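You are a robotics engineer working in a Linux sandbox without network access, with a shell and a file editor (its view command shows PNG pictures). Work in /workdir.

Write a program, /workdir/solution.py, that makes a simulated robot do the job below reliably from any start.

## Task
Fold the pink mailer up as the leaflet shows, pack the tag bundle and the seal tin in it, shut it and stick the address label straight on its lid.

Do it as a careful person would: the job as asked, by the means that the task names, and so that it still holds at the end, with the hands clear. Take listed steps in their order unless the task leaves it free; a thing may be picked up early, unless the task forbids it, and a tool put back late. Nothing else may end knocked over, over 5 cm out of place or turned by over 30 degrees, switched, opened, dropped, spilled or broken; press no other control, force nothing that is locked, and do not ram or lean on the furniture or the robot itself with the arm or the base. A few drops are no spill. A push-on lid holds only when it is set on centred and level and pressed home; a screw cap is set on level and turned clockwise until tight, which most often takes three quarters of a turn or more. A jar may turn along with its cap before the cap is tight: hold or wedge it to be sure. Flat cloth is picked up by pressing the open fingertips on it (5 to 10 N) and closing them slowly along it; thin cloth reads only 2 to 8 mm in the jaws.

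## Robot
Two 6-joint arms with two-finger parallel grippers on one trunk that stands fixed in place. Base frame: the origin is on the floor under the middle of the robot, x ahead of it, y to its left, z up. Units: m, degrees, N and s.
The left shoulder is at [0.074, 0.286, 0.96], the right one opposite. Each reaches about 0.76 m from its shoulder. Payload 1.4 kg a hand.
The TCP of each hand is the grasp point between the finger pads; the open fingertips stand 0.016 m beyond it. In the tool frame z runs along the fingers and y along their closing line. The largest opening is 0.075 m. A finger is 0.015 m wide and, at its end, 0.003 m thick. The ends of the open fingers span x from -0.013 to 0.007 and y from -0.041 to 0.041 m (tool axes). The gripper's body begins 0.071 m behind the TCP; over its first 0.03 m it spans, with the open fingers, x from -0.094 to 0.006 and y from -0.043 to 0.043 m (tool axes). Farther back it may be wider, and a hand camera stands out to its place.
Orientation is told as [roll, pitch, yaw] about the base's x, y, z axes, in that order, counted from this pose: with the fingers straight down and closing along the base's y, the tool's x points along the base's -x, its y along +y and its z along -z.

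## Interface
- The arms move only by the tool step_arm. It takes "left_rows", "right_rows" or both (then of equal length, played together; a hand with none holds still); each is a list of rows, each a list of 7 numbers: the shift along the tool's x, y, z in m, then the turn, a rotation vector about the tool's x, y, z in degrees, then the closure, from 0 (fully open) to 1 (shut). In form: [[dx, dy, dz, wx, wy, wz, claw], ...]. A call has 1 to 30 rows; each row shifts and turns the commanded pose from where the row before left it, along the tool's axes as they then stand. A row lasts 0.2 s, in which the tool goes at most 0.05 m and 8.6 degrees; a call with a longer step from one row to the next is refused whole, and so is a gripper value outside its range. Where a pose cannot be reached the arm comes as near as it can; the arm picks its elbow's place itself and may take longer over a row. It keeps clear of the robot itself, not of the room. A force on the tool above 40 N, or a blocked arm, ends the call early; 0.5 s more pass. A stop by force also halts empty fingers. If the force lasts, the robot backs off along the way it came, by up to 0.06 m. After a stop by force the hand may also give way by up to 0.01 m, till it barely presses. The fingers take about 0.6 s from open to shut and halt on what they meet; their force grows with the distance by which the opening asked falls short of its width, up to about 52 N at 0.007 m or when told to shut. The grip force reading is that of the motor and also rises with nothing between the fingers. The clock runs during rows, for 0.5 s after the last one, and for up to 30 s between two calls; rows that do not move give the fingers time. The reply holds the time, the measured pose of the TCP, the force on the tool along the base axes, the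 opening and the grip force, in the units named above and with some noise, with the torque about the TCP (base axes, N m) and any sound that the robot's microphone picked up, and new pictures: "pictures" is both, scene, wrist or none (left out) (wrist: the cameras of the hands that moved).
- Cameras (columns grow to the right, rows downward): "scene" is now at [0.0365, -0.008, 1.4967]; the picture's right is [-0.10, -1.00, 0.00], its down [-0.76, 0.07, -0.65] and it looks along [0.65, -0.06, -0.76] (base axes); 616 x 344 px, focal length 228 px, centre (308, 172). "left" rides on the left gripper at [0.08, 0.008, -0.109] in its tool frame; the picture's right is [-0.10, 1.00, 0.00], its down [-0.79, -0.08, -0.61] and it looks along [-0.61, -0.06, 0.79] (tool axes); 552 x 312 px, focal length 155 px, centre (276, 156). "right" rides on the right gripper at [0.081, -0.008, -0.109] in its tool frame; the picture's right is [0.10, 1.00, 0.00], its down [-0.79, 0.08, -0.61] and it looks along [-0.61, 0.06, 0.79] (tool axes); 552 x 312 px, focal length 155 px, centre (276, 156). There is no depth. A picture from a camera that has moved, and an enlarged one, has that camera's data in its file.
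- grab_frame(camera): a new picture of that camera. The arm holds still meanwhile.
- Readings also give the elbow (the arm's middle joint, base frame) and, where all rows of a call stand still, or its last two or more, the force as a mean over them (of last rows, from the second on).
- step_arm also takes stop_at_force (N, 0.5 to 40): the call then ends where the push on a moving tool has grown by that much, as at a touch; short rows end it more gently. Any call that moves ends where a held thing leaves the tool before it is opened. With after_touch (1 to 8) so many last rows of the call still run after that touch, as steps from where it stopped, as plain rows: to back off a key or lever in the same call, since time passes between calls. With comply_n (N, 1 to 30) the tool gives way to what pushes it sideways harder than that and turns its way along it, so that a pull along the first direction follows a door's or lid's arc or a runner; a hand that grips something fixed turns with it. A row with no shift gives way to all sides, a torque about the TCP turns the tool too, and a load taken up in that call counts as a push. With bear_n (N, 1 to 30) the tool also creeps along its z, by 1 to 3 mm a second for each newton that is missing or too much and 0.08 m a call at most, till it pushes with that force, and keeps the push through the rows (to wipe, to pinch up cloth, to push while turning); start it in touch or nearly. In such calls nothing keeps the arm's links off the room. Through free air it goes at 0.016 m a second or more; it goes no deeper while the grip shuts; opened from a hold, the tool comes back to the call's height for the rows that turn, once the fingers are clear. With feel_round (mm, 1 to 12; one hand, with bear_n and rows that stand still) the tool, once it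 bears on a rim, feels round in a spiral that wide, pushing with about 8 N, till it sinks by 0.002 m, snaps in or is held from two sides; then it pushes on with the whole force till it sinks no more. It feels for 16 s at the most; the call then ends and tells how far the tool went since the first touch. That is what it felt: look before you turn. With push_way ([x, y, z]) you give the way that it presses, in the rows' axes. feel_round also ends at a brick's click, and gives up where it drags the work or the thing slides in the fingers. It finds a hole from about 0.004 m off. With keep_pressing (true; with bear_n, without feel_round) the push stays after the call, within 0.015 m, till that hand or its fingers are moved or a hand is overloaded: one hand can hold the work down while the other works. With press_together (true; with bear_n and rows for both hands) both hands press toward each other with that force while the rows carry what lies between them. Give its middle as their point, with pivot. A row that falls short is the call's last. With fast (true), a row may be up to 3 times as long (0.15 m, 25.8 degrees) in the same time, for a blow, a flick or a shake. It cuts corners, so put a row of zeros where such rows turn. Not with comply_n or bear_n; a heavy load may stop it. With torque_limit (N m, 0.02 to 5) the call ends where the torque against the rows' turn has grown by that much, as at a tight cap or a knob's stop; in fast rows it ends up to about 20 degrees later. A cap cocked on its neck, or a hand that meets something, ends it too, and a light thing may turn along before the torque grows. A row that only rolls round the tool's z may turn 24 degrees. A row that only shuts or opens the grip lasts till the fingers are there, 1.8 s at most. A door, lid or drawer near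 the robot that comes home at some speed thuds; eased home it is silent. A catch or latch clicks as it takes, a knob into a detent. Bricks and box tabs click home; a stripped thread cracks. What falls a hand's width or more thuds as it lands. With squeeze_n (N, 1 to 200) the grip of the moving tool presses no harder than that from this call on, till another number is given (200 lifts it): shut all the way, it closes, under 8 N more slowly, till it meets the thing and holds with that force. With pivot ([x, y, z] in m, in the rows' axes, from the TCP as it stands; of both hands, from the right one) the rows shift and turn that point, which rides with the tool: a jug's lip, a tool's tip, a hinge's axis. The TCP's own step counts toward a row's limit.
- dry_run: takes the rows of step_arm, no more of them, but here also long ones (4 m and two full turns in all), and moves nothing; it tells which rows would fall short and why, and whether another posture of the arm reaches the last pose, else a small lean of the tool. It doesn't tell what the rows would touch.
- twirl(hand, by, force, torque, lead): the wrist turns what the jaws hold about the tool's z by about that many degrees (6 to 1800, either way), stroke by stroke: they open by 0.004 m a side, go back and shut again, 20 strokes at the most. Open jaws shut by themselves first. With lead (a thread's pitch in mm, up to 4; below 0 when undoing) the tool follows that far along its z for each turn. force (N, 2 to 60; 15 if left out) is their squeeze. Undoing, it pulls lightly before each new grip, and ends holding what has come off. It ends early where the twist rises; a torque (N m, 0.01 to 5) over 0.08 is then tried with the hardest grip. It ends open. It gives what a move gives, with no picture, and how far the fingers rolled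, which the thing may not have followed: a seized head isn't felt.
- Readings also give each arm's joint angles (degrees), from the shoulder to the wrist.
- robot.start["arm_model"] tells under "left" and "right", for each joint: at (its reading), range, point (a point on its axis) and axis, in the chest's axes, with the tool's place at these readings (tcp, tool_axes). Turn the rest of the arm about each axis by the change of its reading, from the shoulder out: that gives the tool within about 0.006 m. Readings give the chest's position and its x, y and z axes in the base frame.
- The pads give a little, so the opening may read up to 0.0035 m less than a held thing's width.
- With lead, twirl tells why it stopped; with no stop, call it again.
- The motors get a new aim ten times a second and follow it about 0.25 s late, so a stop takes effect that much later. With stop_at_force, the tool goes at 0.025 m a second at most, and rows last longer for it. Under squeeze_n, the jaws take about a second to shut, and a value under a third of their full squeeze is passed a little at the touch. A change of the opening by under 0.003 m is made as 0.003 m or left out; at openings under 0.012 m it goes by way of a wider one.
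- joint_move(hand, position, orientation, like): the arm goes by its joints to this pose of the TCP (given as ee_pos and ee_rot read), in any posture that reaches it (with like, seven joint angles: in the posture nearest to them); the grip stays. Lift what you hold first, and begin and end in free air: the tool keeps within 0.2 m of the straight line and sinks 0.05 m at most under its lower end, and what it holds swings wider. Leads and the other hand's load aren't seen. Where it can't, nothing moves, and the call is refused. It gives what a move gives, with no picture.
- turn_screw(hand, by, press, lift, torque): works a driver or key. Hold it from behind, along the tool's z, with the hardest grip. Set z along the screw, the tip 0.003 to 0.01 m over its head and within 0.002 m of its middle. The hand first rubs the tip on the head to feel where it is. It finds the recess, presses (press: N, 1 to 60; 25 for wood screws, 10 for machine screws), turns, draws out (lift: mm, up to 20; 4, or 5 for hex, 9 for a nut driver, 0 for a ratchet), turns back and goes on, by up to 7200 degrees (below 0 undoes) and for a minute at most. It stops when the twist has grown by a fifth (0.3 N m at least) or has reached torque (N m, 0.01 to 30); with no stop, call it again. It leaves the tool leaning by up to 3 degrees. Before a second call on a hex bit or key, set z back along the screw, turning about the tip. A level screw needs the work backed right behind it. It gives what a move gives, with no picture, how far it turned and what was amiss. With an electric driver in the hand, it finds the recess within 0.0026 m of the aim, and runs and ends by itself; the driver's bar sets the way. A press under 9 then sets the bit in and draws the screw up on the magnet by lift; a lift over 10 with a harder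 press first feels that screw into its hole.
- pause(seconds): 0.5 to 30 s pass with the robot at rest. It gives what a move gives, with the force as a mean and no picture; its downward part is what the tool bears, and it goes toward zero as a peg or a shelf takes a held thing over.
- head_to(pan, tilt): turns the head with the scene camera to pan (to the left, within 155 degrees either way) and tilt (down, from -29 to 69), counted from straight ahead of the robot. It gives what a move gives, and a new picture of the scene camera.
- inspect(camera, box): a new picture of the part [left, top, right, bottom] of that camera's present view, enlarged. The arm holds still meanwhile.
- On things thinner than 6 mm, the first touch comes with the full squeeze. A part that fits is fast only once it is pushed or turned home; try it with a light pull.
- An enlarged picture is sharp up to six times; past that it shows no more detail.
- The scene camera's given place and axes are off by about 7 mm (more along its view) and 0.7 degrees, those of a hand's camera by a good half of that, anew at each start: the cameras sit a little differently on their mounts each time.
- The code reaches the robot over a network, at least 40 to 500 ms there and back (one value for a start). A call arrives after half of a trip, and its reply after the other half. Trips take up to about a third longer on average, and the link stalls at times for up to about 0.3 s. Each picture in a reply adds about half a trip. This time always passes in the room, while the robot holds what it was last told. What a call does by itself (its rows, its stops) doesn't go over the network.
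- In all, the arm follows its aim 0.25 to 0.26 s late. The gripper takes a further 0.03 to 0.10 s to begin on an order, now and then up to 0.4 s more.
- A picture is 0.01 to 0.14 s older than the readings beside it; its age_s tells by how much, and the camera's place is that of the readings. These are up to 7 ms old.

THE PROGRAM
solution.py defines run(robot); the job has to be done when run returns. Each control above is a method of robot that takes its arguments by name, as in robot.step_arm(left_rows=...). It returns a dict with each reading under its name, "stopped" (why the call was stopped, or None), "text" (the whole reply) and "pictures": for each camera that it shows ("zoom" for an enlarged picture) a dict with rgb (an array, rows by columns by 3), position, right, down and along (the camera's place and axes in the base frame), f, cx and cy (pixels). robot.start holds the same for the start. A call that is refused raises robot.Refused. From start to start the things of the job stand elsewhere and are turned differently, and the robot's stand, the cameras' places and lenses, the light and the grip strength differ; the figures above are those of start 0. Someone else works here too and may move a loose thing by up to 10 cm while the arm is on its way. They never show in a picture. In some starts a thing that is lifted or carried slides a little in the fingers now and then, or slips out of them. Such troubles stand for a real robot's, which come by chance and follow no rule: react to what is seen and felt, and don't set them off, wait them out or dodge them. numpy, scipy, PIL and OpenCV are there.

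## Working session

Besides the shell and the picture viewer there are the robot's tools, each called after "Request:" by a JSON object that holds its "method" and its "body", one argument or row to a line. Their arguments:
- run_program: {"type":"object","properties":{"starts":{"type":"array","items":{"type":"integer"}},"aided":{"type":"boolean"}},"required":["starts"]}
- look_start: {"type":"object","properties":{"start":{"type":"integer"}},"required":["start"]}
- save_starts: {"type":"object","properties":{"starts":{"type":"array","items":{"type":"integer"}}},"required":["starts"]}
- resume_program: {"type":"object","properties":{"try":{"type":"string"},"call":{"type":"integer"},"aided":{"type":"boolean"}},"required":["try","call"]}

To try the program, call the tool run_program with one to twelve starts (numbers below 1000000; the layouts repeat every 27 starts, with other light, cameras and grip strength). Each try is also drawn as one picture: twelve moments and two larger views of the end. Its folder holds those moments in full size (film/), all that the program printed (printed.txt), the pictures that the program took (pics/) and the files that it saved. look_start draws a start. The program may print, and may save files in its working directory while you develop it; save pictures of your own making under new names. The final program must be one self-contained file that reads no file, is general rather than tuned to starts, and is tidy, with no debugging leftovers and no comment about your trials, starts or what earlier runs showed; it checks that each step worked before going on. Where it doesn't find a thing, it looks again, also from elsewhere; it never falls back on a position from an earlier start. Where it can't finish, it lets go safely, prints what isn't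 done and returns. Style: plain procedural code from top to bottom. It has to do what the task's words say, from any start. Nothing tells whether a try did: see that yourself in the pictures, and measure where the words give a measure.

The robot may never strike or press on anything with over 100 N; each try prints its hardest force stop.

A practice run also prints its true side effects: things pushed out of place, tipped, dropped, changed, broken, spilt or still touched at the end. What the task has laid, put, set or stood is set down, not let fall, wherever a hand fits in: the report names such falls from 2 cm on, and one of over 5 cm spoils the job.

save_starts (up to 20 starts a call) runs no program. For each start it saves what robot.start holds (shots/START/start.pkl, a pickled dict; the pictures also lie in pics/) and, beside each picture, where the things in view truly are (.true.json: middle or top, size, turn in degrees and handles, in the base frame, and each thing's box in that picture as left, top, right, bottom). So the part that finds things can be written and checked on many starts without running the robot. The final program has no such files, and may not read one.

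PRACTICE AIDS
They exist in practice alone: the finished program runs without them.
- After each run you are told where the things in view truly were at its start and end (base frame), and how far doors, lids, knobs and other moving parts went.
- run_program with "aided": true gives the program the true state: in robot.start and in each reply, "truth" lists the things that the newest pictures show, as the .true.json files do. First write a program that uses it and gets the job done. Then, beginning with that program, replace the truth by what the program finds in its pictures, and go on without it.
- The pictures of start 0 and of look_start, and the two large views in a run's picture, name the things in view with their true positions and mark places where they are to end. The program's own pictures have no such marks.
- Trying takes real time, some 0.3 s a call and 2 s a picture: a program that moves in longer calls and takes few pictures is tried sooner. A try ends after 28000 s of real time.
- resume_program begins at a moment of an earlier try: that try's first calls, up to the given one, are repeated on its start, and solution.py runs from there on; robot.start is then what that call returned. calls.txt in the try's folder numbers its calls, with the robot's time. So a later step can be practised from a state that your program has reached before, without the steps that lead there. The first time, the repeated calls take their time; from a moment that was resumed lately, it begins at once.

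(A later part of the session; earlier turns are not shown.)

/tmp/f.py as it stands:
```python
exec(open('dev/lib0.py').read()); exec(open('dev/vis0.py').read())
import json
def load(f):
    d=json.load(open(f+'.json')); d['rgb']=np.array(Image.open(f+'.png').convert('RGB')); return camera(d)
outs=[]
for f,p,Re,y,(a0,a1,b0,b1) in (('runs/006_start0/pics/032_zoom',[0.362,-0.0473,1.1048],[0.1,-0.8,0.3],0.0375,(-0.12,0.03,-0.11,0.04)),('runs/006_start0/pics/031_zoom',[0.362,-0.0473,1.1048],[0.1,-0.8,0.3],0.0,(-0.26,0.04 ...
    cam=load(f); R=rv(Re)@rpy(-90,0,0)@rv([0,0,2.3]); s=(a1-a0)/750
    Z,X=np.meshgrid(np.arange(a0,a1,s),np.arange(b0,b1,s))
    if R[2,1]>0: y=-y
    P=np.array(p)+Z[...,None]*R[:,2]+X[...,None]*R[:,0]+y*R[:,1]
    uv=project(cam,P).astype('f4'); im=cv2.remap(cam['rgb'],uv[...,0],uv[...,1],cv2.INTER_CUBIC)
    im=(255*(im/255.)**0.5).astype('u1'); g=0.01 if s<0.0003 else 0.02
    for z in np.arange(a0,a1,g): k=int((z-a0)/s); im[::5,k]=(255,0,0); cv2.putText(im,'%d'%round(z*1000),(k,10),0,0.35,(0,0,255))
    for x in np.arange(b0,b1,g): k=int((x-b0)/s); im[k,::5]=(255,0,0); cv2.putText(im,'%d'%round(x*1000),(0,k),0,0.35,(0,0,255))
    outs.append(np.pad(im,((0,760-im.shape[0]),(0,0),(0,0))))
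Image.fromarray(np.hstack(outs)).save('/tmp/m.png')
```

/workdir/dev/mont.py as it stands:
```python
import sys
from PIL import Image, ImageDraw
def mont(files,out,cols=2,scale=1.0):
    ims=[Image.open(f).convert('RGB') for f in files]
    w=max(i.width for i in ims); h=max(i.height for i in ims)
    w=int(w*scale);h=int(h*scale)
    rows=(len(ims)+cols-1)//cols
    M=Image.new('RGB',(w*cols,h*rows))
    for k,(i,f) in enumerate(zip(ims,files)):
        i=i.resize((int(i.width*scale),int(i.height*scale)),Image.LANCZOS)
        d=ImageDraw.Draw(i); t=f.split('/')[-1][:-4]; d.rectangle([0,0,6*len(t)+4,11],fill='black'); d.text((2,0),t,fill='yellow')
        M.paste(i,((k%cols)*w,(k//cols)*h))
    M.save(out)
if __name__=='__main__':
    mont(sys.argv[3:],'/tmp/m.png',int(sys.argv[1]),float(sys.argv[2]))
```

```bash
cd /workdir; cat dev/plan.py dev/acts.py
```

```text
from scipy.spatial.distance import cdist
OTHER={'left':'right','right':'left'}
FINGER=np.array([(x,3+0.3*d,-d) for d in (0,15,35,60,85) for x in (6,0.5-0.49*d,-5-0.98*d)])/1000
BODY=np.array([(x,y,-d) for x in (6,-27,-60,-94) for y in (-43,0,43) for d in (87,117)])/1000
BALLS=np.array([(-44,0,-130),(-44,0,-160),(85,0,-133),(50,0,-150),(15,0,-155),(-44,0,-182)])/1000
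RADII=np.array([33,36,25,16,18]+[40]*8)/1000
NOTHING=np.zeros((0,4))
def thick(points,r=0.): return np.concatenate([points,np.broadcast_to(r,points.shape[:-1])[...,None]],-1)
def carried(points,tip,R): return tip[...,None,:]+points@np.swapaxes(R,-1,-2)
def arm_balls(hand,tip,R):
    q=np.radians(joints(hand,tip-R@TIP,R)[0]); a,f,ph=np.moveaxis(np.cumsum(q[...,1:4],-1),-1,0)[...,None]
    out=np.stack([np.cos(q[...,0]),np.sin(q[...,0]),0*q[...,0]],-1); near=carried(BALLS,tip,R); centre=near[...,-1,:]
    elbow=[0.06,0.3*SIDE[hand],0.96]+out*(0.02+0.264*np.sin(a))+Z*0.264*np.cos(a); wrist=centre-0.074*(out*np.cos(ph)-Z*np.sin(ph))
    return thick(np.concatenate([near,(centre+0.045*(out*np.sin(ph)+Z*np.cos(ph)))[...,None,:],np.linspace(wrist,elbow,6,axis=-2)],-2),RADII)
def shape(hand,tip,R,claw):
    finger=FINGER+[0,0.0375*(1-claw),0]
    return np.concatenate([thick(carried(np.r_[finger,finger*[1,-1,1],BODY],tip,R)),arm_balls(hand,tip,R)],-2)
def gap(hand,tip,R,claw,things,fingers=True):
    x,y,z=np.moveaxis((things[:,:3]-tip[...,None,:])@R*1000,-1,0); y=np.abs(y); w=y-37.5*(1-claw)
    near=np.max([x-6,-94-x,y-43,z+87,-117-z],0)
    if fingers: near=np.minimum(near,np.max([x-6,(0.98*z-5-x)/1.4,-w,(w-3+0.3*z)/1.04,z,-z-87],0))
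    balls=arm_balls(hand,tip,R); apart=cdist(balls[...,:3].reshape(-1,3),things[:,:3]).reshape(*balls.shape[:-1],-1)
    return (np.minimum(near/1000,(apart-RADII[:,None]).min(-2))-things[:,3]).min(-1,initial=1)
def headroom(hand,tip,R,claw):
    s=shape(hand,tip,R,claw); x,_,z,r=np.moveaxis(s,-1,0); high=np.linalg.norm(s[...,:3]-tip[...,None,:],axis=-1)>0.065
    ahead,off=x-0.152,np.abs(z-0.825)-0.04
    stand=np.hypot(np.maximum(ahead,0),np.maximum(off,0))+np.minimum(np.maximum(ahead,off),0)-r
    return np.minimum((z-r+~high).min(-1)-TABLE+0.012*(tip[...,2]<TABLE),stand.min(-1))
def panel_points(P):
    poly=P['poly']; rim=[np.linspace(a,b,int(np.linalg.norm(b-a)/0.009)+1,endpoint=False) for a,b in zip(poly,np.roll(poly,-1,0))]
    grid=[(x,y,0) for x in np.arange(poly[:,0].min()+0.008,poly[:,0].max(),0.016) for y in np.arange(poly[:,1].min()+0.008,poly[:,1].max(),0.016) if cv2.pointPolygonTest(poly[:,:2].astype('f4'),(x,y),False)>0]
    return np.concatenate(rim+[np.reshape(grid,(-1,3))])
POINTS={n:panel_points(P) for n,P in PANELS.items()}
def card(box,names=NAMES):
    F=frames(box)
    return thick(np.concatenate([np.zeros((0,3))]+[POINTS[n]@F[n][0].T+F[n][1] for n in names]),CARD/2)
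def branch(name): return [name]+[m for n,P in PANELS.items() if P['parent']==name for m in branch(n)]
def raised(points): return points[points[:,2]>TABLE+0.004]
def thinned(things): return things[np.unique(np.round(things/0.012),axis=0,return_index=True)[1]]
def around(hand):
    o=OTHER[hand]
    return np.r_[shape(o,*S[o]['goal'],S[o]['claw'])+[0,0,0,0.008],S['room']]
def leanings(tilts,rolls=16):
    return np.array([rv(t*turn(Z,a)[:,0])@turn(Z,r)@DOWN for t in tilts for a in np.linspace(0,360,max(1,round(t*0.45)),endpoint=False) for r in np.arange(rolls)*360/rolls])
def short(value,want): return np.maximum(0,1-value/want)**2*10
def trouble(hand,tip,R,claw,things,want=0.02):
    return short(reachable(hand,tip,R),12)+3*short(headroom(hand,tip,R,claw),0.02)+short(gap(hand,tip,R,claw,things),want)
def best(options,extra):
    top=(np.inf,None)
    for cost,option in sorted(options,key=lambda o:o[0]):
        if cost>=top[0]: break
        cost+=extra(option,top[0]-cost)
        if cost<top[0]: top=(cost,option)
    return top
def tip_pose(hand,q):
    p,R=tool(hand,q); return p+R@TIP,R
def route(hand,tip,R,claw):
    things=np.r_[card(S['box']),around(hand)]; q0=joints(hand,S[hand]['goal'][0]-S[hand]['goal'][1]@TIP,S[hand]['goal'][1])[0]; q1=joints(hand,tip-R@TIP,R)[0]
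    def room(q):
        pose=tip_pose(hand,q); return min(gap(hand,*pose,claw,things),headroom(hand,*pose,claw),pose[0][2]-TABLE)
    need=min(0.025,room(q0),room(q1)); rng=np.random.default_rng(0)
    def free(a,b,need):
        steps=np.linspace(a,b,int(np.abs((b-a)*[1,1,1,0.5,0.4,0.25]).max()/2.5)+3)[1:-1]
        return all(room(q)>need for q in steps[rng.permutation(len(steps))])
    if free(q0,q1,need-0.004): return [(tip,R,claw)]
    for k in range(400):
        vias=[np.clip(q0+f*(q1-q0)+rng.normal([0,-8,-8,10,0,0],[12,10,12,15,12,10])*(0.6+k/200),LOW+3,HIGH-3) for f in ([0.5],[0.1,0.9])[k%2]]
        way=[q0,*vias,q1]
        if all(room(v)>need and reachable(hand,*tip_pose(hand,v))>2 for v in vias) and all(free(a,b,need-0.004-k*2e-5) for a,b in zip(way,way[1:])): return [(*tip_pose(hand,v),claw) for v in vias]+[(tip,R,claw)]
    raise RuntimeError('no free way for the %s hand'%hand)
def travel(hand,tip,R,claw): move(by_joints=True,**{hand:route(hand,tip,R,claw)})
def sweep(hand,poses): return np.concatenate([shape(hand,*p[:3]) for p in poses])+[0,0,0,0.008]
def strain(hand,poses,want=12): return short(min(reachable(hand,p[0],p[1]) for p in poses),want)
def crowding(hand,poses,things,want=0.025,limit=np.inf):
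    cost=0
    for k,p in enumerate(poses):
        cost=max(cost,short(gap(hand,*p[:3],things[k] if isinstance(things,list) else things),want),3*short(headroom(hand,*p[:3]),0.02))
        if cost>limit: break
    return cost
def ends(claw): return np.r_[TIPS/[1,2,1]+[0,0.0015+0.0375*(1-claw),0],TIPS/[1,2,1]-[0,0.0015+0.0375*(1-claw),0]]
def pick(hand,tips,Rs,claw,things,extra=0,want=0.022):
    ok=reachable(hand,tips,Rs)>2; tips,Rs,extra=tips[ok],Rs[ok],np.broadcast_to(extra,ok.shape)[ok]; things=thinned(things)
    if not ok.any(): return np.inf,None
    cost=trouble(hand,tips,Rs,claw,things,want)+short(reachable(hand,tips-0.04*Rs[:,:,2],Rs),6)+extra+1+Rs[:,2,2]; k=cost.argmin()
    return cost[k],(tips[k],Rs[k],claw)
def plan_hold(hand,spots,things,wide=0):
    box=S['box']; options=[]; spread=np.array([turn(Z,a)@turn(Y,t)@DOWN for a in range(0,360,15) for t in (-45,-30,-15,0,15,30,45)])
    for Rs,claw,extra in [(leanings((0,18,32,45),8),1,wide)]+[(spread,0.3,0)]*(wide>0):
        low=(ends(claw)@Rs[:,2].T).min(0); span=np.abs(Rs[:,:,1]@box['R'])*37.5*(1-claw)
        for k,(x,y) in enumerate(spots):
            options.append(pick(hand,spot(box,'base',x,y,0.75)-low[:,None]*Z,Rs,claw,things,k/5+extra+99*((abs(y)+span[:,1]>48)|(abs(x)+span[:,0]>198))))
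    return min(options,key=lambda o:o[0])
def plan_prop(hand,xs,angle,things):
    box=dict(S['box'],back=angle); normal=frames(box)['back'][0][:,2]; line=STANCES[:,:,1]@box['R']; line*=np.sign(line[:,2:])
    ok=(line[:,2]>0.34)&(line[:,2]<0.6)&(line[:,1]>0.6); Rs,line=STANCES[ok],line[ok]@box['R'].T; options=[]
    for k,x in enumerate(xs):
        tips=spot(box,'base',x,0,0.75)-(ends(0)@Rs[:,2].T).min(0)[:,None]*Z
        tips+=((spot(box,'back',0,56,0.75)-tips)@normal-(normal@Rs@ends(0).T).min(1))[:,None]*box['R'][:,1]/(box['R'][:,1]@normal)
        upper=((tips+0.039*line-box['p'])@box['R'])[:,0]
        options.append(pick(hand,tips,Rs,0,things,k/5+99*(np.abs(upper)>0.072)+short(gap(hand,tips,Rs,0,card(box,branch('lid'))),0.012)))
    return min(options,key=lambda o:o[0])
def prop(hand,tip,R,claw,force=14):
    lower=-R[:,1]*np.sign(R[2,1]); hold(hand,tip+lower*0.0375*0.35,R,0.35,force)
    move(**{hand:[(tip+lower*0.0375*c,R,c,-force*Z) for c in np.linspace(0.35,0,5)[1:]]})
def unprop(hand):
    tip,R=S[hand]['goal']; move(**{hand:(tip-R[:,1]*np.sign(R[2,1])*0.0375*0.35,R,0.35,-5*Z)}); back_off(hand)
def on_wall(box,x,high,angle,lean,flip,claw,tilt=None):
    R=box['R']@turn(X,90-(tilt or angle))@turn(Y,lean)@turn(Z,flip)@DOWN
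    return spot(dict(box,front=angle),'front',x,-56-high),R,claw
def plan_grip(hand,xs,things):
    box=S['box']; options=[]; tilt=max(box['front'],70); others=np.r_[raised(card(box,[n for n in NAMES if n!='front'])),S['room']]; things=thinned(things)
    for k,x in enumerate(xs):
        for lean in np.array([15,25,35,45])*-SIDE[hand]:
            for flip in (0,180):
                first=on_wall(box,x,32,box['front'],lean,flip,0.4,tilt); way=[(first[0]-0.05*first[1][:,2],*first[1:]),first]
                cost=max(trouble(hand,*p,others,0.01) for p in way)+max(trouble(hand,*on_wall(box,x,32,a,lean,flip,1),things,0.022) for a in (80,90))
                options.append((cost+k/5+abs(lean)/60,(way,(x,lean,flip))))
    return min(options,key=lambda o:o[0])
def grip(hand,way,how):
    travel(hand,*way[0]); move(**{hand:way[1]}); settle(hand,tries=1); move(hold=2,**{hand:(None,None,1)}); S['grip']=how
def wall_to(hand,angle,force=12,box=None):
    x,lean,flip=S['grip']; S['box']['front']=angle
    move(step=0.01,swing=4,hold=1,**{hand:(*on_wall(box or S['box'],x,32,angle,lean,flip,1),-force*Z)})
def ungrip(hand):
    move(**{hand:(None,None,1)}); move(hold=2,**{hand:(None,None,0.2)}); back_off(hand,0.055)
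def hold(hand,tip,R,claw,force=15):
    travel(hand,tip-0.04*R[:,2],R,claw); move(**{hand:(tip+0.008*Z,R,claw)}); settle(hand,tries=2)
    move(step=0.008,**{hand:[(tip,R,claw,-Z*force*k/3) for k in range(4)]})
def back_off(hand,far=0.04,claw=None):
    tip,R=S[hand]['goal']; move(**{hand:[(tip,R,claw),(tip-far*R[:,2],R,claw)]})
def park(*hands):
    for hand in hands or HANDS:
        tip=np.array([0.30,0.46*SIDE[hand],0.98])
        if np.linalg.norm(S[hand]['goal'][0]-tip)>0.001: travel(hand,tip,turn(Z,20*SIDE[hand])@turn(Y,-15)@DOWN,1)
def tipped(box,tilt,about=0.056,**angles):
    Q=box['R']@turn(X,-tilt)
    return dict(box,R=Q,p=box['p']+(box['R']-Q)@[0,about,0],**angles)
def level(box):
    Q=turn(Z,np.degrees(np.arctan2(box['R'][1,0],box['R'][0,0]))); p=box['p']+(box['R']-Q)@[0,0.056,0]; p[2]=TABLE+CARD/2
    return dict(box,R=Q,p=p)
def rel(p,R,*_): return '(%d,%d,%d l%d,%d x%d,%d)'%(*((p-S['box']['p'])@S['box']['R']*1000),*(-R[:,2]@S['box']['R']*10)[:2].round(),*(R[:,0]@S['box']['R']*10)[:2].round())
def lying(name): return name=='base' or abs(S['box'].get(name,0))<6 and lying(PANELS[name]['parent'])
def cplx(P): return P[...,0]+1j*P[...,1]
def space(z): return sample(S['free'],np.stack([(z.imag+0.7)/0.005,z.real/0.005],-1))
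def shoves():
    flat=[n for n in NAMES if lying(n)]; k,P,_,O=SAMPLES; P,O=cplx(P),cplx(O); solid=cplx(np.concatenate([POINTS[n] for n in flat]))
    edge=np.isin(k,[NAMES.index(n) for n in flat])&(np.abs((P+0.016*O)[:,None]-solid).min(1)>0.0148); P,O=P[edge][1::3],O[edge][1::3]
    centre=solid.mean(); radius=np.abs(solid-centre).mean()
    P,O,slant,length=[a.ravel() for a in np.broadcast_arrays(P[:,None,None],O[:,None,None],np.radians([-16,0,16])[:,None],np.array([0.012,0.025,0.045,0.07,0.1]))]
    force=-O*np.exp(1j*slant); spin=(np.conj(P-centre)*force).imag/radius**2+1e-6; pole=centre+1j*force/spin
    return P,O,pole,np.sign(spin)*length/np.abs(P-pole)
def misplaced(z,yaw,goal,rim):
    tight=np.maximum(0,0.03-space(z[...,None]+np.exp(1j*yaw)[...,None]*rim)).max(-1)
    return np.hypot(np.abs(z-goal[0])/0.015,((yaw-goal[1]+np.pi)%(2*np.pi)-np.pi)/0.08)+tight*400,tight
def nudge(x,y,yaw):
    box=S['box']; z=cplx(box['p']); a=np.radians(rvec(box['R'])[2]); e=np.exp(1j*a); goal=(x+1j*y,np.radians(yaw)); P,O,pole,angle=shoves(); rim=np.unique(P)[::2]
    shift=pole*(1-np.exp(1j*angle)); now,tight=misplaced(z,a,goal,rim); z1,a1=z+e*shift,a+angle; after,tight1=misplaced(z1,a1,goal,rim)
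    first=np.argsort(after+1000*np.maximum(0,tight1-max(tight,0.012)))[:150]; z2,a2=z1[first,None]+np.exp(1j*a1[first,None])*shift,a1[first,None]+angle
    second=np.argsort(misplaced(z2,a2,goal,rim[:1])[0],1)[:,:40]; later=misplaced(np.take_along_axis(z2,second,1),np.take_along_axis(a2,second,1),goal,rim)[0].min(1)
    score=np.minimum(after[first],0.75*later+0.25*after[first]+0.3); options=[]; Rs=leanings((0,22,42),6); things=np.r_[raised(card(box)),S['room']]
    for i,cost in zip(first,score):
        if cost>now-0.8: continue
        line=z+e*np.r_[P[i]+0.014*O[i],pole[i]+(P[i]+0.004*O[i]-pole[i])*np.exp(1j*angle[i]*np.linspace(0,1,5))]; line=np.c_[line.real,line.imag,np.full(6,TABLE)]
        if space(cplx(line)).min()<0.012 or (line@S['edge'][:3]).min()<S['edge'][3]: continue
        for hand in HANDS:
            margin=np.min([reachable(hand,p,Rs) for p in (line[0],line[0]+0.05*Z,line[-1])],0)
            options+=[(cost+short(m,15)/3+1-R[2,2]**2,(hand,i,[(p-Z*(TIPS@R[2]).min(),R,1) for p in line])) for m,R in zip(margin,Rs) if m>3]
    cost,option=best(options,lambda o,limit:crowding(o[0],o[2][:1],things,0.02)+crowding(o[0],o[2][-1:],S['room'],0.02))
    if cost>now-0.5: log('placed %.1f'%now); return False
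    hand,i,way=option; tip,R,_=way[0]; log('nudge',hand,'now %.1f -> %.1f'%(now,cost),np.round(P[i]*1000),'expect',np.round(z1[i]*1000),np.degrees(a1[i]).round())
    park(OTHER[hand]); travel(hand,tip+0.04*Z,R,1); move(**{hand:(tip+0.006*Z,R,1)}); settle(hand,tries=1)
    move(step=0.012,hold=1,**{hand:[(tip,R,1,-2*Z),(tip,R,1,-3*Z)]+[(*p,2*unit(p[0]-p0[0])-3*Z) for p0,p in zip(way,way[1:])]})
    tip=way[-1][0]-0.006*unit(way[-1][0]-way[-2][0]); box.update(flat_box(z1[i].real,z1[i].imag,np.degrees(a1[i])))
    move(**{hand:[(tip,R,1,-Z),(tip+0.04*Z,R,1)]}); return True
def place(x,y,yaw):
    for k in range(10):
        if not nudge(x,y,yaw): break
        park(); look('nudged',130)
WEDGE=np.array([(1,0,0,6),(-1,0,0.98,5),(0,1,0.3,3),(0,-1,0.3,3),(0,0,1,0),(0,0,-1,87)])/[1,1,1,1000]
TIPS=np.array([(x,y,0) for x in (-5,6) for y in (-3,3)])/1000
CREASE=1.0
def set_by(angle): return max(0,0.6*(angle-12))
def resistance(name,rest,angle):
    P=PANELS[name]; return CREASE*np.ptp(P['poly']@P['axis'])*np.clip((angle-rest)/(12+rest/1.5),0,1)
def standoff(at,R,n,points):
    faces=WEDGE[:,:3]@np.swapaxes(R,-1,-2); rate=(faces@n+1e-9)[...,None]; s=(WEDGE[:,3:]-faces@(points[:,:3]-at).T)/rate
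    leave=np.where(rate>0,s,np.inf).min(-2); hit=leave>np.where(rate<0,s,-np.inf).max(-2); own=(n@R@TIPS.T).max(-1)
    return own+CARD/2,np.maximum(0,np.where(hit,leave,0).max(-1)-own)
def clear(tip,normal): return np.maximum(tip-0.012*normal,[-1,-1,TABLE+0.008])
STANCES=leanings((0,13,26,39,52,65),18)
def smoothest(hand,tips,Rs,costs):
    qs=[joints(hand,tip-R@TIP,R)[0] for tip,R in zip(tips,Rs)]; total=costs[0]; links=[]
    for before,after,cost in zip(qs,qs[1:],costs[1:]):
        step=total+cdist(after*[1,1,1,1,1,0.7],before*[1,1,1,1,1,0.7],'sqeuclidean')/30**2; links.append(step.argmin(1)); total=step.min(1)+cost
    picks=[total.argmin()]
    for link in links[::-1]: picks.insert(0,link[picks[0]])
    return total.min(),picks
def plan_push(hand,spots,states,forces,out,side=1,things=NOTHING):
    still=[n for n in NAMES if np.allclose(card(states[0],[n]),card(states[-1],[n]))]; moving=[n for n in NAMES if n not in still]
    things=thinned(np.r_[raised(card(states[0],still)),S['room'],things]); owns=[card(s,moving) for s in states]; plans=[]
    for rank,(panel,x,y) in enumerate(spots):
        stations=[]
        for k,(state,own) in enumerate(zip(states,owns)):
            at,normal=spot(state,panel,x,y),side*frames(state)[panel][0][:,2]; Rs=STANCES[reachable(hand,at,STANCES)>1]
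            if not len(Rs): break
            near,more=standoff(at,Rs,normal,own); tips=at-normal*(near+more)[:,None]
            cost=trouble(hand,tips,Rs,1,things)+short(gap(hand,tips,Rs,1,own,False),0.02)+(more/0.007)**2+short(tips[:,2]-TABLE,0.006)+(1-Rs[:,:,2]@unit([0.3,-0.4*SIDE[hand],-1]))
            if k in (0,out): cost+=trouble(hand,clear(tips,normal)-0.045*Rs[:,:,2],Rs,1,np.r_[things,own],0.012)
            stations.append((tips,Rs,cost,normal,more,at))
        else:
            cost,picks=smoothest(hand,*list(zip(*stations))[:3]); plans.append((cost/len(states)+rank/8,[(s[0][i],s[1][i],s[3],s[4][i],s[5],s[2][i]) for s,i in zip(stations,picks)]))
    cost,line=min(plans,key=lambda p:p[0]); lever=np.linalg.norm(line[1][4]-line[0][4])/np.linalg.norm(line[1][2]-line[0][2])
    way=[(tip,R,1,normal*moment/lever) for (tip,R,normal,*_),moment in zip(line,forces)]
    def away(tip,R,normal,*_): return [(clear(tip,normal)-far*R[:,2],R,1) for far in (0,0.045)]
    back=[(*way[k][:3],way[k][3]*max(0,k-out-1)/(len(way)-out)/2) for k in range(len(way)-2,out-1,-1)]
    return cost,dict(enter=away(*line[0])[::-1],way=way,leave=back+away(*line[out]),swept=raised(np.concatenate(owns)),lever=lever,more=[round(1000*l[3]) for l in line],costs=[round(l[5],1) for l in line])
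def plan_fold(hand,name,spots,top,box=None,**options):
    box=box or S['box']; a0=box.get(name,0); angles=np.linspace(a0,top,max(3,int((top-a0)/18)+2))
    return plan_push(hand,spots,[dict(box,**{name:a}) for a in angles],[resistance(name,a0,a) for a in angles],max(0,np.sum(angles<set_by(top)-5)-1),**options)
def taken(hand,plan): return np.r_[sweep(hand,plan['enter']+plan['way']+plan['leave']),plan['swept'],raised(card(S['box'])),S['room']]
def lean_in(hand,most=4):
    A=S[hand]; first=A['load']; n=unit(first); give=np.sum((n@jacobian(hand,A['q'])[:3])**2/STIFF)*np.radians(1); more=0
    for _ in range(3):
        behind=(A['goal'][0]-where(hand)[0])@n
        if behind<0.002 or more>=most: break
        more=min(most,more+behind/give); move(hold=1,**{hand:(None,None,None,first+more*n)})
    log('  lean in %.1f + %.1f N'%(np.linalg.norm(first),more))
def enter(hand,plan):
    travel(hand,*plan['enter'][0]); move(**{hand:plan['enter'][1]}); settle(hand,tries=1)
def bend(hand,plan,first=0):
    move(step=0.012,hold=1,**{hand:plan['way'][first:]}); lean_in(hand); S['robot'].pause(seconds=5); peek(hand,'top',200)
    move(step=0.015,**{hand:plan['leave']})
def fold(hand,name,spots,top,holds,go=True,wide=6,**options):
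    t=time.time(); c,plan=plan_fold(hand,name,spots,top,**options); box=S['box']; other=OTHER[hand]
    c2,o=plan_hold(other,holds,taken(hand,plan),wide=wide)
    c,plan=plan_fold(hand,name,spots,top,things=sweep(other,[o])); told(name,c,plan); log('  hold',round(c2,2),rel(*o),o[2])
    if not go: return c+c2
    assert c+c2<18
    hold(other,*o); enter(hand,plan); bend(hand,plan); box[name]=set_by(top); back_off(other)
def pinched(state,name,x,y,az,flip,claw,back=0):
    R=frames(state)[name][0]@turn(Z,az)@turn(X,90)@turn(Z,flip)@DOWN
    return spot(state,name,x,y)-back*R[:,2],R,claw
def plan_pinch(hand,name,grips,states,things):
    options=[]; others=[n for n in NAMES if n!=name]; around=[np.r_[raised(card(s,others)),things] for s in states]
    for k,(x,y,az) in enumerate(grips):
        for flip in (0,180):
            way=[pinched(states[0],name,x,y,az,flip,0.5,0.05)]+[pinched(s,name,x,y,az,flip,c) for s,c in zip([states[0],*states,states[-1]],[0.5]+[1]*len(states)+[0.5])]+[pinched(states[-1],name,x,y,az,flip,0.5,0.05)]
            options.append((strain(hand,way)+k/10,way))
    return best(options,lambda way,limit:crowding(hand,way,around[:1]*2+around+around[-1:]*2,0.012,limit))
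def blade(point,az,tilt,claw=0,push=0,down=0,flip=180):
    F=S['box']['R']@turn(Z,az); plane=F@turn(X,tilt)
    return point+0.003*np.sin(np.radians(tilt))*Z+plane[:,1]*0.0375*(1-claw),plane@turn(Z,flip)@DOWN,claw,F[:,1]*push-Z*down
def spot(box,name,x,y,z=0):
    Q,o=frames(box)[name]; return Q@np.array([x,y,z])/1000+o
def stance(box,right,back,head): return box['R']@rv([-back,right,0])@turn(Z,head+180)@DOWN
def told(tag,c,plan):
    log(tag,'%.2f L%.0f'%(c,1000*plan['lever']),plan['more'],[float(c) for c in plan['costs']],' '.join(rel(*plan['way'][k]) for k in (0,len(plan['way'])//2,-1)))
def follow(hand,way,most=5,step=0.01,every=1):
    A=S[hand]; more=np.zeros(3)
    for k in range(0,len(way),every):
        move(step=step,**{hand:[(*p[:3],(p[3] if len(p)>3 else 0)+more) for p in way[k:k+every]]})
        J=jacobian(hand,A['q'])[:3]; lag=A['goal'][0]-where(hand)[0]
        more=more+0.7*np.linalg.solve(J/STIFF@J.T*np.radians(1)+0.002*np.eye(3),lag); more*=min(1,most/np.linalg.norm(more))
        log('    f',rel(*A['goal']),'%.2f'%A['claw'],'lag',(lag@S['box']['R']*1000).round(),'ff',(A['load']@S['box']['R']).round(1),'gap',S['r'][hand+'_finger_gap'])
```

```bash
cd /workdir; for f in ears sides lid e26 e28 e39 e40 e41 e42 e43 e44 e45; do echo "#### $f"; cat dev/$f.py; done
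```

```text
#### ears
def back_over(go=True): return fold('left','back',[('back',-70,102),('lid',-60,135)],166,[(130,0),(150,0),(170,0)],go)
def back_ear(hand,go=True,top=135):
    box=S['box']; s=-SIDE[hand]; name='bear'+'LR'[s>0]; other=OTHER[hand]; rest=box['back']; held=dict(box,back=80); spots=[(name,s*120,y) for y in (75,)]
    c,plan=plan_fold(hand,name,spots,top,held); box['back']=80; c2,o=plan_prop(other,[-s*x for x in (10,30,50)],80,np.r_[sweep(hand,plan['way']+plan['leave']),plan['swept'],raised(card(box,[n for n in NAMES if n not in ('back',*branch('lid'))])),S['room']])
    c,plan=plan_fold(hand,name,spots,top,held,things=sweep(other,[o])); told(name,c,plan); log('  prop',round(c2,2),rel(*o)); box['back']=rest
    if not go: return
    prop(other,*o); box['back']=80; enter(hand,plan); bend(hand,plan); box[name]=set_by(top); park(hand); unprop(other); box['back']=rest
def front_ear(hand,go=True,top=128):
    box=S['box']; s=-SIDE[hand]; name='fear'+'LR'[s>0]; other=OTHER[hand]; held=dict(box,front=80); spots=[(name,s*120,-85)]
    c,plan=plan_fold(hand,name,spots,top,held); c2,o=plan_grip(other,[-s*x for x in (-20,25,40)],np.r_[sweep(hand,plan['way']+plan['leave']),plan['swept'],raised(card(box,branch('back'))),S['room']])
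    c,plan=plan_fold(hand,name,spots,top,held,things=sweep(other,[on_wall(box,o[1][0],32,80,*o[1][1:],1)])); told(name,c,plan); log('  grip',round(c2,2),o[1])
    if not go: return
    grip(other,*o); wall_to(other,80); enter(hand,plan); bend(hand,plan); box[name]=set_by(top); park(hand)
def seen(tag,**guess):
    S['box'].update(guess); park(); look(tag); mark(tag)
#### sides
def straddle(box,s,upper,lean,gap,push,y=0,front=22):
    R=box['R']@turn(Y,s*lean)@turn(X,front)@turn(Z,90)@DOWN; down=np.array([np.cos(np.radians(lean)),0,-np.sin(np.radians(lean))])
    return spot(box,'base',*(np.array([upper[0],y,upper[1]])+down*gap/2)*[s,1,1]),R,float(np.clip(1-gap/75,0,1)),box['R']@[s*push[0],0,push[1]]
def side_way(box,s,r=20):
    way=[]
    for a,far,gap in ((14,38,0),(26,38,0),(40,38,0),(52,36,0),(64,30,30),(77,24,45),(90,r,45)):
        c,n=np.array([np.cos(np.radians(a)),np.sin(np.radians(a))]),np.array([-np.sin(np.radians(a)),np.cos(np.radians(a))])
        way.append(straddle(box,s,[85.8,0]+c*(63+far)-n*3,55,gap,n*1.9,np.interp(a,[14,52],[-30,-5])))
    for roll in (25,50,75,100):
        a=np.radians(90+roll); c,n=np.array([np.cos(a),np.sin(a)]),np.array([-np.sin(a),np.cos(a)])
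        push=n*6; push[0]=min(push[0],-2)
        way.append(straddle(box,s,[85.8,58.7]+c*(r+4)-n,55,45,push,-5))
    for lean,left,far,push in ((53,53,r,(-2,-14)),(35,36,34,(0,-5)),(15,31,44,(0,-2)),(-4,28,48,(0,-1)),(-4,14,49,(0,0)),(-4,0,50,(0,0)),(3,7,50,(0,0)),(8,7,50,(0,0)),(8,0,50,(0,-2)),(0,0,50,(0,-2))):
        upper=[80.4,59]-far*np.array([np.sin(np.radians(left)),np.cos(np.radians(left))])
        way.append(straddle(box,s,upper,lean,max(5,(87-upper[0])/np.cos(np.radians(lean)))+8*(lean>50),push,-5))
    return way
def side(hand,first,second,go=True):
    box=S['box']; s=-SIDE[hand]; k='LR'[s>0]; other=OTHER[hand]; x,lean,flip=S['grip']
    boxes=[dict(box,front=90,**dict(zip('pR',between((first['p'],first['R']),(second['p'],second['R']),a)))) for a in (0,0.1,0.4,0.7,1)]
    way=[side_way(b,s)[n] for n,b in enumerate(boxes)]; tip,R=way[0][:2]; held=[(*on_wall(b,x,32,90,lean,flip,1),-6*Z) for b in boxes]
    entry=[(tip+first['R']@[s*0.032,0,z],R,1) for z in (0.03,-0.012)]+[(tip-0.012*Z,R,1)]; lifted=tipped(boxes[0],22,front=68)
    if not go:
        why(hand,entry+way+side_way(boxes[-1],s)[5:],S['room']); why(other,held+[on_wall(lifted,x,32,68,lean,flip,1)]); return
    wall_to(other,75,3); wall_to(other,68,0,tipped(box,12)); wall_to(other,68,0,lifted); box.update(lifted)
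    travel(hand,*entry[0]); move(step=0.012,**{hand:entry[1:]+[way[0][:3]]}); wall_to(other,90,6,boxes[0])
    move(step=0.012,**{hand:way,other:held}); wall_to(other,91,14,boxes[-1]); box.update(boxes[-1]); look('down'); mark('i'+k)
def roll(hand,first=0):
    box=S['box']; s=-SIDE[hand]; way=side_way(box,s); k='LR'[s>0]
    follow(hand,way[first:11],3,every=2); move(step=0.008,hold=12,**{hand:way[11]}); peek(hand,'crease',130)
    move(step=0.008,hold=1,**{hand:way[12:15]}); peek(hand,'deep',130); show(hand); move(step=0.002,hold=3,**{hand:way[15:17]}); move(hold=2,**{hand:way[17:19]}); move(hold=3,**{hand:way[19]}); move(hold=2,**{hand:way[20]}); peek(hand,'shut',130); show(hand)
    move(hold=3,**{hand:(None,None,0.65)}); back_off(hand,0.07); box.update({n+k:90 for n in ('outer','top','inner','fear','bear')})
def upright(hand):
    box=S['box']; s=-SIDE[hand]; a0=box['back']-6; angles=np.linspace(a0,97,3)
    c,plan=plan_push(hand,[('lid',s*x,y) for x,y in ((65,200),(65,150))],[dict(box,back=a) for a in angles],[0,0.03,0.08],0,things=around(hand)); told('upright',c,plan)
    enter(hand,plan); move(step=0.012,hold=10,**{hand:plan['way']}); zoom_at(B(0,30,60),100,'upright'); move(**{hand:plan['leave']}); box['back']=88; park(hand)
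#### lid
def wing(hand,top=150,go=True):
    box=S['box']; s=-SIDE[hand]; name='wing'+'LR'[s>0]
    c,plan=plan_fold(hand,name,[(name,s*x,y) for x,y in ((116,165),(112,155))],top,things=around(hand)); told(name,c,plan)
    if go: enter(hand,plan); bend(hand,plan); box[name]=set_by(top); park(hand)
def at_tuck(box,lid,tuck,r,lean,push=(0,0),roll=180):
    state=dict(box,lid=lid,tuck=tuck); R=box['R']@turn(X,lean)@turn(Z,roll)@DOWN; n=frames(state)['tuck'][0][:,2]
    return spot(state,'tuck',0,223.4+r)-n*((n@R@TIPS.T).max()+CARD/2),R,1,box['R']@[0,*push]
def on_edge(box,lid,d,lean,roll=180):
    R=box['R']@turn(X,lean)@turn(Z,roll)@DOWN; under=-np.sign(R[2,1])
    return spot(dict(box,lid=lid,tuck=0),'tuck',0,277.3)+R@[0.002,-under*(0.003+0.3*d/1000),d/1000],R,1
def shutting(box,lid,tuck,r,lean,lid_share,tuck_share):
    a,t=np.radians([lid+90-box['back'] if 0 else lid,tuck]); normal=0.147*tuck_share/r*1000; along=(normal*(r/1000+0.11*np.cos(t))-0.156*lid_share)/(0.11*np.sin(t))
    return at_tuck(box,lid,tuck,r,lean,normal*np.array([-np.cos(a+t),-np.sin(a+t)])+along*np.array([np.sin(a+t),-np.cos(a+t)]))
def end_push(box,lid,tuck,d,lean,lid_share,tuck_share):
    R=box['R']@turn(X,lean)@turn(Z,180)@DOWN; under=np.sign(R[:,1]@box['R'][:,1]) if lid+tuck>80 else -np.sign(R[2,1])
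    return spot(dict(box,lid=lid,tuck=tuck),'tuck',0,277.3)+R@[0.002,-under*(0.003+0.3*d/1000),d/1000],R,1,shutting(box,lid,tuck,54,0,lid_share,tuck_share)[3]
def astride(box,lid,lower,push=(0,0),r=78):
    a=np.radians(lid); upper=np.array([56-r*np.sin(a)+np.cos(a),58.5+r*np.cos(a)+np.sin(a)]); span=upper-lower
    return spot(box,'base',0,*(upper+lower)/2),box['R']@turn(X,np.degrees(np.arctan2(span[1],span[0])))@turn(Z,180)@DOWN,float(np.clip(1-np.linalg.norm(span)/75,0,1)),box['R']@[0,*push]
def tuck_point(lid,tuck,r):
    a,t=np.radians([lid,lid+tuck]); return np.array([56-109.6*np.sin(a)-r*np.sin(t)+np.cos(t),58.5+109.6*np.cos(a)+r*np.cos(t)+np.sin(t)])
#### e26
def plan_seesaw(inside):
    flat=dict(S['box']); up=tipped(flat,-21,-inside)
    c,plan=plan_fold('left','back',[('lid',x,y) for y in (165,145) for x in (-85,-70)],112,dict(flat,back=36))
    c2,o=plan_hold('right',[(x,-103) for x in (35,-35)],np.r_[sweep('left',plan['enter']+plan['way'][:1]),raised(card(up)),S['room']])
    c3,o3=plan_hold('right',[(50,-25),(70,-25),(70,-40)],taken('left',plan))
    log(c,plan['more'],rel(*plan['way'][0][:2]),'press',c2,rel(*o),'hold',c3,rel(*o3))
    return flat,up,plan,o,o3
def between(a,b,share):
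    return dict(a,p=a['p']+share*(b['p']-a['p']),R=a['R']@rv(share*rvec(a['R'].T@b['R'])))
def plan_shove(home):
    box=S['box']; states=[between(box,home,s) for s in np.linspace(0,1,4)]; options=[]; y=56+4/np.tan(np.radians(box['back']))-1
    for hand in HANDS:
        for lean in (0,15):
            R=turn(X,lean)@turn(Z,90)@DOWN
            def at(s,y,z): return spot(s,'base',0,y-6,z),s['R']@R,0
            way=[at(box,y-12,50),at(box,y-12,4)]+[at(s,y,4) for s in states]+[at(states[-1],y-10,4),at(states[-1],y-15,50)]
            options.append((strain(hand,way)+lean/50,(hand,way)))
    c,(hand,way)=best(options,lambda o,limit:crowding(o[0],o[1],S['room'])); log('shove',hand,c); return hand,way,states[-1]
def plan_tip():
    flat=dict(S['box']); top=flat['back']-8; states=[tipped(flat,t,back=top if t else flat['back']) for t in np.linspace(0,top,5)]
    c,plan=plan_push('left',[('lid',x,y) for y in (190,160) for x in (-40,0)],states,states[-1],[0,0.03,0.03,0.03,0.3],-1)
    log('tip',c,plan['more'],rel(*plan['way'][0][:2])); return plan,states[-1]
def plan_handle():
    now=dict(S['box']); t0=now['back']; flat=level(now)
    states=[tipped(flat,t,front=f) for t,f in ((t0,15),(t0,80-t0),(t0*0.66,85-t0*0.66),(t0*0.33,90-t0*0.33),(0,90))]
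    c,way=plan_pinch('right','front',[(x,-88,az) for az in (0,20,35) for x in (40,55)],states,around('left')[:0]); log('pinch',c,rel(*way[1][:2])); return c,way,states
def run(robot):
    robot=Counted(robot); restore(robot,BLOB); box=S['box']
    flat,up,plan,(tip,R),o3=plan_seesaw(box['p'][0]-0.243)
    travel('right',tip+0.03*Z,R,1); move(right=(tip+0.006*Z,R,1)); settle('right',tries=2)
    move(step=0.003,hold=2,right=(tip-0.011*Z,R,1,-1.5*Z))
    box.update(up); enter('left',plan); zoom_at(B(0,30,40),110,'under')
    move(step=0.004,right=(tip+0.02*Z,R,1)); box.update(tipped(flat,-16,-0.07)); zoom_at(B(0,30,40),110,'rest')
    travel('right',o3[0]+0.04*Z,o3[1],1); box.update(flat,back=36); hold('right',*o3); bend('left',plan); box['back']=60; back_off('right'); park(); look('free')
    hand,way,state=plan_shove(flat_box(0.39,0.13,-80)); travel(hand,*way[0]); move(step=0.012,**{hand:way[1:]}); box.update(state); park(); look('shoved'); mark('b')
    plan,state=plan_tip(); enter('left',plan); move(step=0.015,left=plan['way']); box.update(state); look('tipped'); c,way,states=plan_handle(); assert c<10
    travel('right',*way[0]); move(right=way[1]); move(hold=2,right=way[2]); peek('right','pinch',200); move(right=way[3]); back_off('left',0.06); park('left')
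    move(step=0.012,hold=15,right=way[4:7]); peek('right','down',200); move(hold=2,right=way[7]); move(right=way[8]); box.update(states[-1],front=50); park(); look('home'); mark('c')
#### e28
def gripping(box,x,z,lean,flip,claw,up=0):
    R=box['R']@turn(X,lean[1])@turn(Y,lean[0])@turn(Z,flip)@DOWN
    return spot(box,'base',x,-56,z+up),R,claw
def plan_handle(hand,home):
    now=S['box']; t0=now['back']; flat=level(now); options=[]; things=around(hand)
    edge=(spot(now,'front',0,-113.3)-flat['p'])@flat['R']*1000; t1=np.degrees(np.arcsin((edge[2]-57)/112))
    for x in (45,-45):
        for sideways in (0,15,30,45):
            for flip in (0,180):
                def at(box,y,z,claw): return spot(box,'base',x,y,z),box['R']@turn(Y,-sideways*SIDE[hand])@turn(Z,flip)@DOWN,claw
                way=[at(flat,edge[1]+13,edge[2]+25,0.3),at(flat,edge[1]+13,edge[2]-28,0.3),at(flat,edge[1]+13,edge[2]-28,1)]
                way+=[at(home,56-112*np.cos(t),112*np.sin(t)+29,1) for t in np.radians(np.linspace(t1,0,4))]+[at(home,-56,29,0.3),at(home,-62,85,0.3)]
                options.append((strain(hand,way)+sideways/60+(x*SIDE[hand]>0)/2,way))
    c,way=best(options,lambda way,limit:crowding(hand,way[:3],things)+crowding(hand,way[3:],S['room'])); log('handle',c,rel(*way[1][:2])); return way
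def run(robot):
    robot=Counted(robot); restore(robot,BLOB); box=S['box']
    for t in (35,50,65):
        R=turn(Z,-30)@turn(Y,t)@turn(Z,90)@DOWN; p0,R0=S['right']['cmd']; rows=[]; q0=joints('right',p0,R0)[0]; q1=joints('right',np.array([0.21,0.1,0.735])-R@TIP,R)[0]
        for tip,Q in [tip_pose('right',q0+a*(q1-q0)) for a in (0.25,0.5,0.75)]+[(np.array([0.21-0.005*k,0.1,0.735]),R) for k in range(27)]:
            p=tip-Q@TIP; rows.append([*map(float,R0.T@(p-p0)),*map(float,rvec(R0.T@Q)),1.]); p0,R0=p,Q
        log(t,robot.dry_run(right_rows=rows)['text'][:300],[int(1000*headroom('right',np.array([0.21-0.005*(k-4),0.1,0.735]),R,1)) for k in (10,15,20,25,30)])
    home=flat_box(0.39,0.13,-80); way=plan_handle('right',home)
    travel('right',*way[0]); move(right=way[1]); move(hold=2,right=way[2]); peek('right','pinch',200)
    move(step=0.012,hold=15,right=way[3:7]); peek('right','down',200); move(hold=2,right=way[7]); move(right=way[8]); box.update(home,front=50); park(); look('home'); mark('c')
    fold('left','back',[('lid',x,y) for y in (150,135) for x in (-50,0,-70)],158,[(40,-15),(55,-15),(55,-25)],until=103); park(); look('back2'); mark('d')
    fold('right','front',[('front',x,-98) for x in (55,30)],158,[(-40,15),(-60,15),(-80,15),(-100,15)],until=103); park(); look('front2'); mark('e')
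#### e39
def run(robot):
    robot=Counted(robot); restore(robot,BLOB); box=S['box']; box.update(outerR=90,topR=88,innerR=92,fearR=90,bearR=90)
    station=dict(box,**flat_box(0.385,0.15,-90)); way=side_way(station,-1)
    c,o=plan_grip('right',(25,40),np.r_[sweep('left',side_way(box,-1)),raised(card(box,[n for n in NAMES if n not in ('front','fearL')])),S['room']]); log('grip',c,o[1]); grip('right',*o); a=box['front']
    wall_to('right',a,0,dict(box,p=box['p']+0.02*Z)); lifted=dict(station,p=station['p']+0.04*Z); wall_to('right',a,0,lifted); box.update(lifted); zoom_at(B(0,0,30),100,'lifted')
    tip,R=way[0][:2]; entry=[(tip+station['R']@[-0.032,0,z],R,1) for z in (0.03,-0.012)]+[(tip-0.012*Z,R,1)]
    travel('left',*entry[0]); move(step=0.012,left=entry[1:]+[way[0][:3]]); wall_to('right',89,14,station); box.update(station); look('down'); mark('l')
    roll('left'); park('left'); ungrip('right'); seen('m')
#### e40
def run(robot):
    robot=Counted(robot); restore(robot,BLOB); box=S['box']; box.update(outerL=0,topL=0,innerL=0)
    roll('left'); park('left'); look('locked'); mark('m')
    ungrip('right'); seen('n')
    c,o=plan_grip('left',(-25,-40),np.r_[raised(card(box,[n for n in NAMES if n not in ('front','fearL','fearR')])),S['room']]); log('grip',c,o[1]); grip('left',*o); wall_to('left',90,14)
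    wing('right'); look('wing'); mark('o')
#### e41
def run(robot):
    robot=Counted(robot); restore(robot,BLOB); box=S['box']; h='left'; s=-1
    def at(lean,gap,push,z=10): return straddle(box,s,[83.4-gap/2,z],lean,gap,push,-12,32)
    tip,R,c,_=at(0,22,(0,0)); travel(h,tip-0.07*R[:,2],R,c); move(left=(tip,R,c)); settle(h,tries=1)
    move(hold=2,left=at(8,14,(0,0))); peek(h,'a',130); show(h)
    move(hold=3,left=at(8,7,(0,-2))); peek(h,'b',130); show(h)
    move(hold=3,left=at(-2,6,(0,-3))); peek(h,'c',130); show(h)
    move(hold=3,left=at(-8,6,(0,-3))); peek(h,'d',130); show(h)
    move(hold=3,left=at(0,22,(0,0))); peek(h,'e',130); back_off(h,0.07)
    R=box['R']@turn(Y,s*10)@turn(X,25)@turn(Z,90)@DOWN; tip=spot(box,'base',-81,-15,59)
    move(left=(tip+0.02*Z,R,1)); move(left=(tip+0.006*Z,R,1)); settle(h,tries=2)
    for F in (5,12,20):
        move(hold=4,left=(tip,R,1,-F*Z)); peek(h,'F%d'%F,130); show(h)
    back_off(h); peek(h,'off',130)
#### e42
def run(robot):
    robot=Counted(robot); restore(robot,BLOB); box=S['box']; box.update(wingR=92)
    def turned(*yaws):
        for a in yaws: wall_to('left',90,0,dict(box,R=turn(Z,a),p=np.array([0.385,0.13,0.757])))
        box.update(flat_box(0.385,0.13,a)); wall_to('left',90,3); ungrip('left')
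    turned(-95,-125); first=on_wall(box,0,32,90,0,180,0.4); grip('left',[(first[0]+0.05*Z,*first[1:]),first],(0,0,180)); turned(-130,-155,-180); seen('p')
    way=[on_edge(box,a,d,45) for a,d in ((0,15),(10,25),(20,32),(40,40),(55,35))]; tip,R,_=way[0]
    travel('left',tip+0.02*Z,R,1); settle('left',tries=1)
    move(step=0.008,left=way[:3]); zoom_at(B(0,0,90),120,'lid20')
    move(step=0.01,left=way[3:]+[at_tuck(box,65,0,32,35)]); zoom_at(B(0,0,90),120,'lid65')
    move(step=0.008,hold=2,left=[at_tuck(box,a,0,34,30,(0,-1)) for a in (78,92)]); look('lid90',120); mark('q')
    R=box['R']@turn(X,-25)@turn(Z,180)@DOWN; hold('right',B(0,15,60),R,1,12)
    move(step=0.008,hold=2,left=[at_tuck(box,92,t,36,30,4*np.array([-np.cos(np.radians(92+t)),-np.sin(np.radians(92+t))])) for t in (5,25,45,65,88)]); lean_in('left'); robot.pause(seconds=5); look('tuck',120)
    move(left=[at_tuck(box,92,t,36,30) for t in (65,45,25)]); back_off('left',0.09); back_off('right'); seen('r')
#### e43
def run(robot):
    robot=Counted(robot); restore(robot,BLOB); box=S['box']; box['back']=90
    R=box['R']@turn(X,-17)@turn(Z,180)@DOWN; hold('right',B(0,61,1),R,1,10)
    way=[end_push(box,*a) for a in ((55,31,15,-25,0,0),(60,50,15,-20,0.2,0.7),(58,75,15,-10,0.1,1),(52,105,15,10,0,1),(45,135,15,28,-0.2,1))]
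    tip,R=way[0][:2]; travel('left',tip-0.015*BV(0,1,0)+0.01*Z,R,1); move(left=(tip-0.004*BV(0,1,0),R,1)); settle('left',tries=1)
    for k,w in enumerate(way[1:]):
        move(step=0.008,hold=1,left=w); zoom_at(B(0,0,70),100,'e%d'%k); show('left')
    robot.pause(seconds=5); move(left=[end_push(box,55,t,15,15,0,0) for t in (100,65)]); back_off('left'); look('rest',100); mark('s')
    a,t=box['lid'],box['tuck']; way=[shutting(box,*p) for p in ((a,t-10,36,30,0,0),(a,t,36,30,0,0),(54,112,36,35,0.1,0.7),(66,106,34,35,0.3,0.55),(74,103,32,35,0.5,0.5))]
    move(left=way[0]); settle('left',tries=1)
    for k,w in enumerate(way[2:]):
        move(step=0.006,hold=1,left=w); zoom_at(B(0,0,70),100,'f%d'%k); show('left')
    move(left=(S['left']['goal'][0]-0.02*BV(0,1,0),None,1)); back_off('left',0.06); look('in',100); mark('t')
    R=box['R']@turn(X,10)@turn(Z,180)@DOWN; way=[(spot(dict(box,lid=a),'lid',0,205,-1),R,1,-F*Z) for a,F in ((box['lid']-10,0),(80,3),(90,4),(90,10))]
    travel('left',*way[0][:3]); move(step=0.008,hold=3,left=way[1:]); zoom_at(B(0,0,70),100,'shut'); back_off('left'); back_off('right'); seen('u'); robot.pause(seconds=30); look('later')
#### e44
def run(robot):
    robot=Counted(robot); restore(robot,BLOB); box=S['box']; box['back']=90
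    way=[astride(box,48,tuck_point(55,68,30)),astride(box,56,tuck_point(56,115,32),(2,-0.5)),astride(box,64,tuck_point(64,113,32),(2,-1)),astride(box,72,tuck_point(72,107,28),(1.5,-1)),astride(box,74,np.array([-68,63]),(0,-1)),astride(box,82,np.array([-70,48]),(0,-2)),astride(box,90,np.array([-70,38]),(0,-4)),astride(box,90,np.array([-70,38]),(0,-10))]
    log([(rel(*w),round(w[2],2)) for w in way]); tip,R,c,_=way[0]
    travel('left',tip-0.04*R[:,2],R,c); move(left=way[0]); settle('left',tries=1)
    for k,w in enumerate(way[1:]):
        move(step=0.006,hold=1,left=w); zoom_at(B(0,0,70),100,'f%d'%k); show('left')
    back_off('left',0.06); look('off',100); back_off('right',0.07); look('off2',100); seen('u'); robot.pause(seconds=30); look('later')
#### e45
def run(robot):
    robot=Counted(robot); restore(robot,BLOB); box=S['box']
    def view(pan,tilt,*spots):
        r=robot.head_to(pan=pan,tilt=tilt); S['scene']=camera(r['pictures']['scene'])
        for P,w in spots: zoom_at(np.array(P),w,'z')
    view(25,35,((0.80,0.42,0.86),75))
    move(right=(np.array([0.25,-0.5,1.05]),None,0),by_joints=True)
    view(-30,58,((0.468,-0.25,0.834),34),((0.425,-0.385,0.77),34)); log([t for t in DEV['truth'] if 'mailer' not in t['name']])
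    F=turn(Z,-18); L=np.array([0.464,-0.262,0.834])
    for lean,off in ((80,(0,-0.085,0.005)),(80,(0,-0.07,-0.02))):
        R=F@turn(X,lean)@turn(Z,90)@DOWN; tip=L+F@off; log(reachable('right',tip,R),joints('right',tip-R@TIP,R))
    R=F@turn(X,45)@turn(Z,90)@DOWN; travel('right',L+F@[0,-0.09,0.0],R,0); peek('right','a',120); peek('right','a',270)
    R=F@turn(X,60)@turn(Z,0)@DOWN; travel('right',L+F@[-0.03,-0.09,-0.01],R,0); peek('right','b',120); peek('right','b',270)
```

```bash
cd /workdir; ls runs/061_start0; python3 dev/mont.py 3 0.8 runs/061_start0/v*.jpg
```

```text
calls.txt
film
film.png
log.txt
pics
printed.txt
solution.py
v353_01_z.jpg
v356_02_z.jpg
v357_03_z.jpg
v359_04_a.jpg
v360_05_a.jpg
v362_06_b.jpg
v363_07_b.jpg
```

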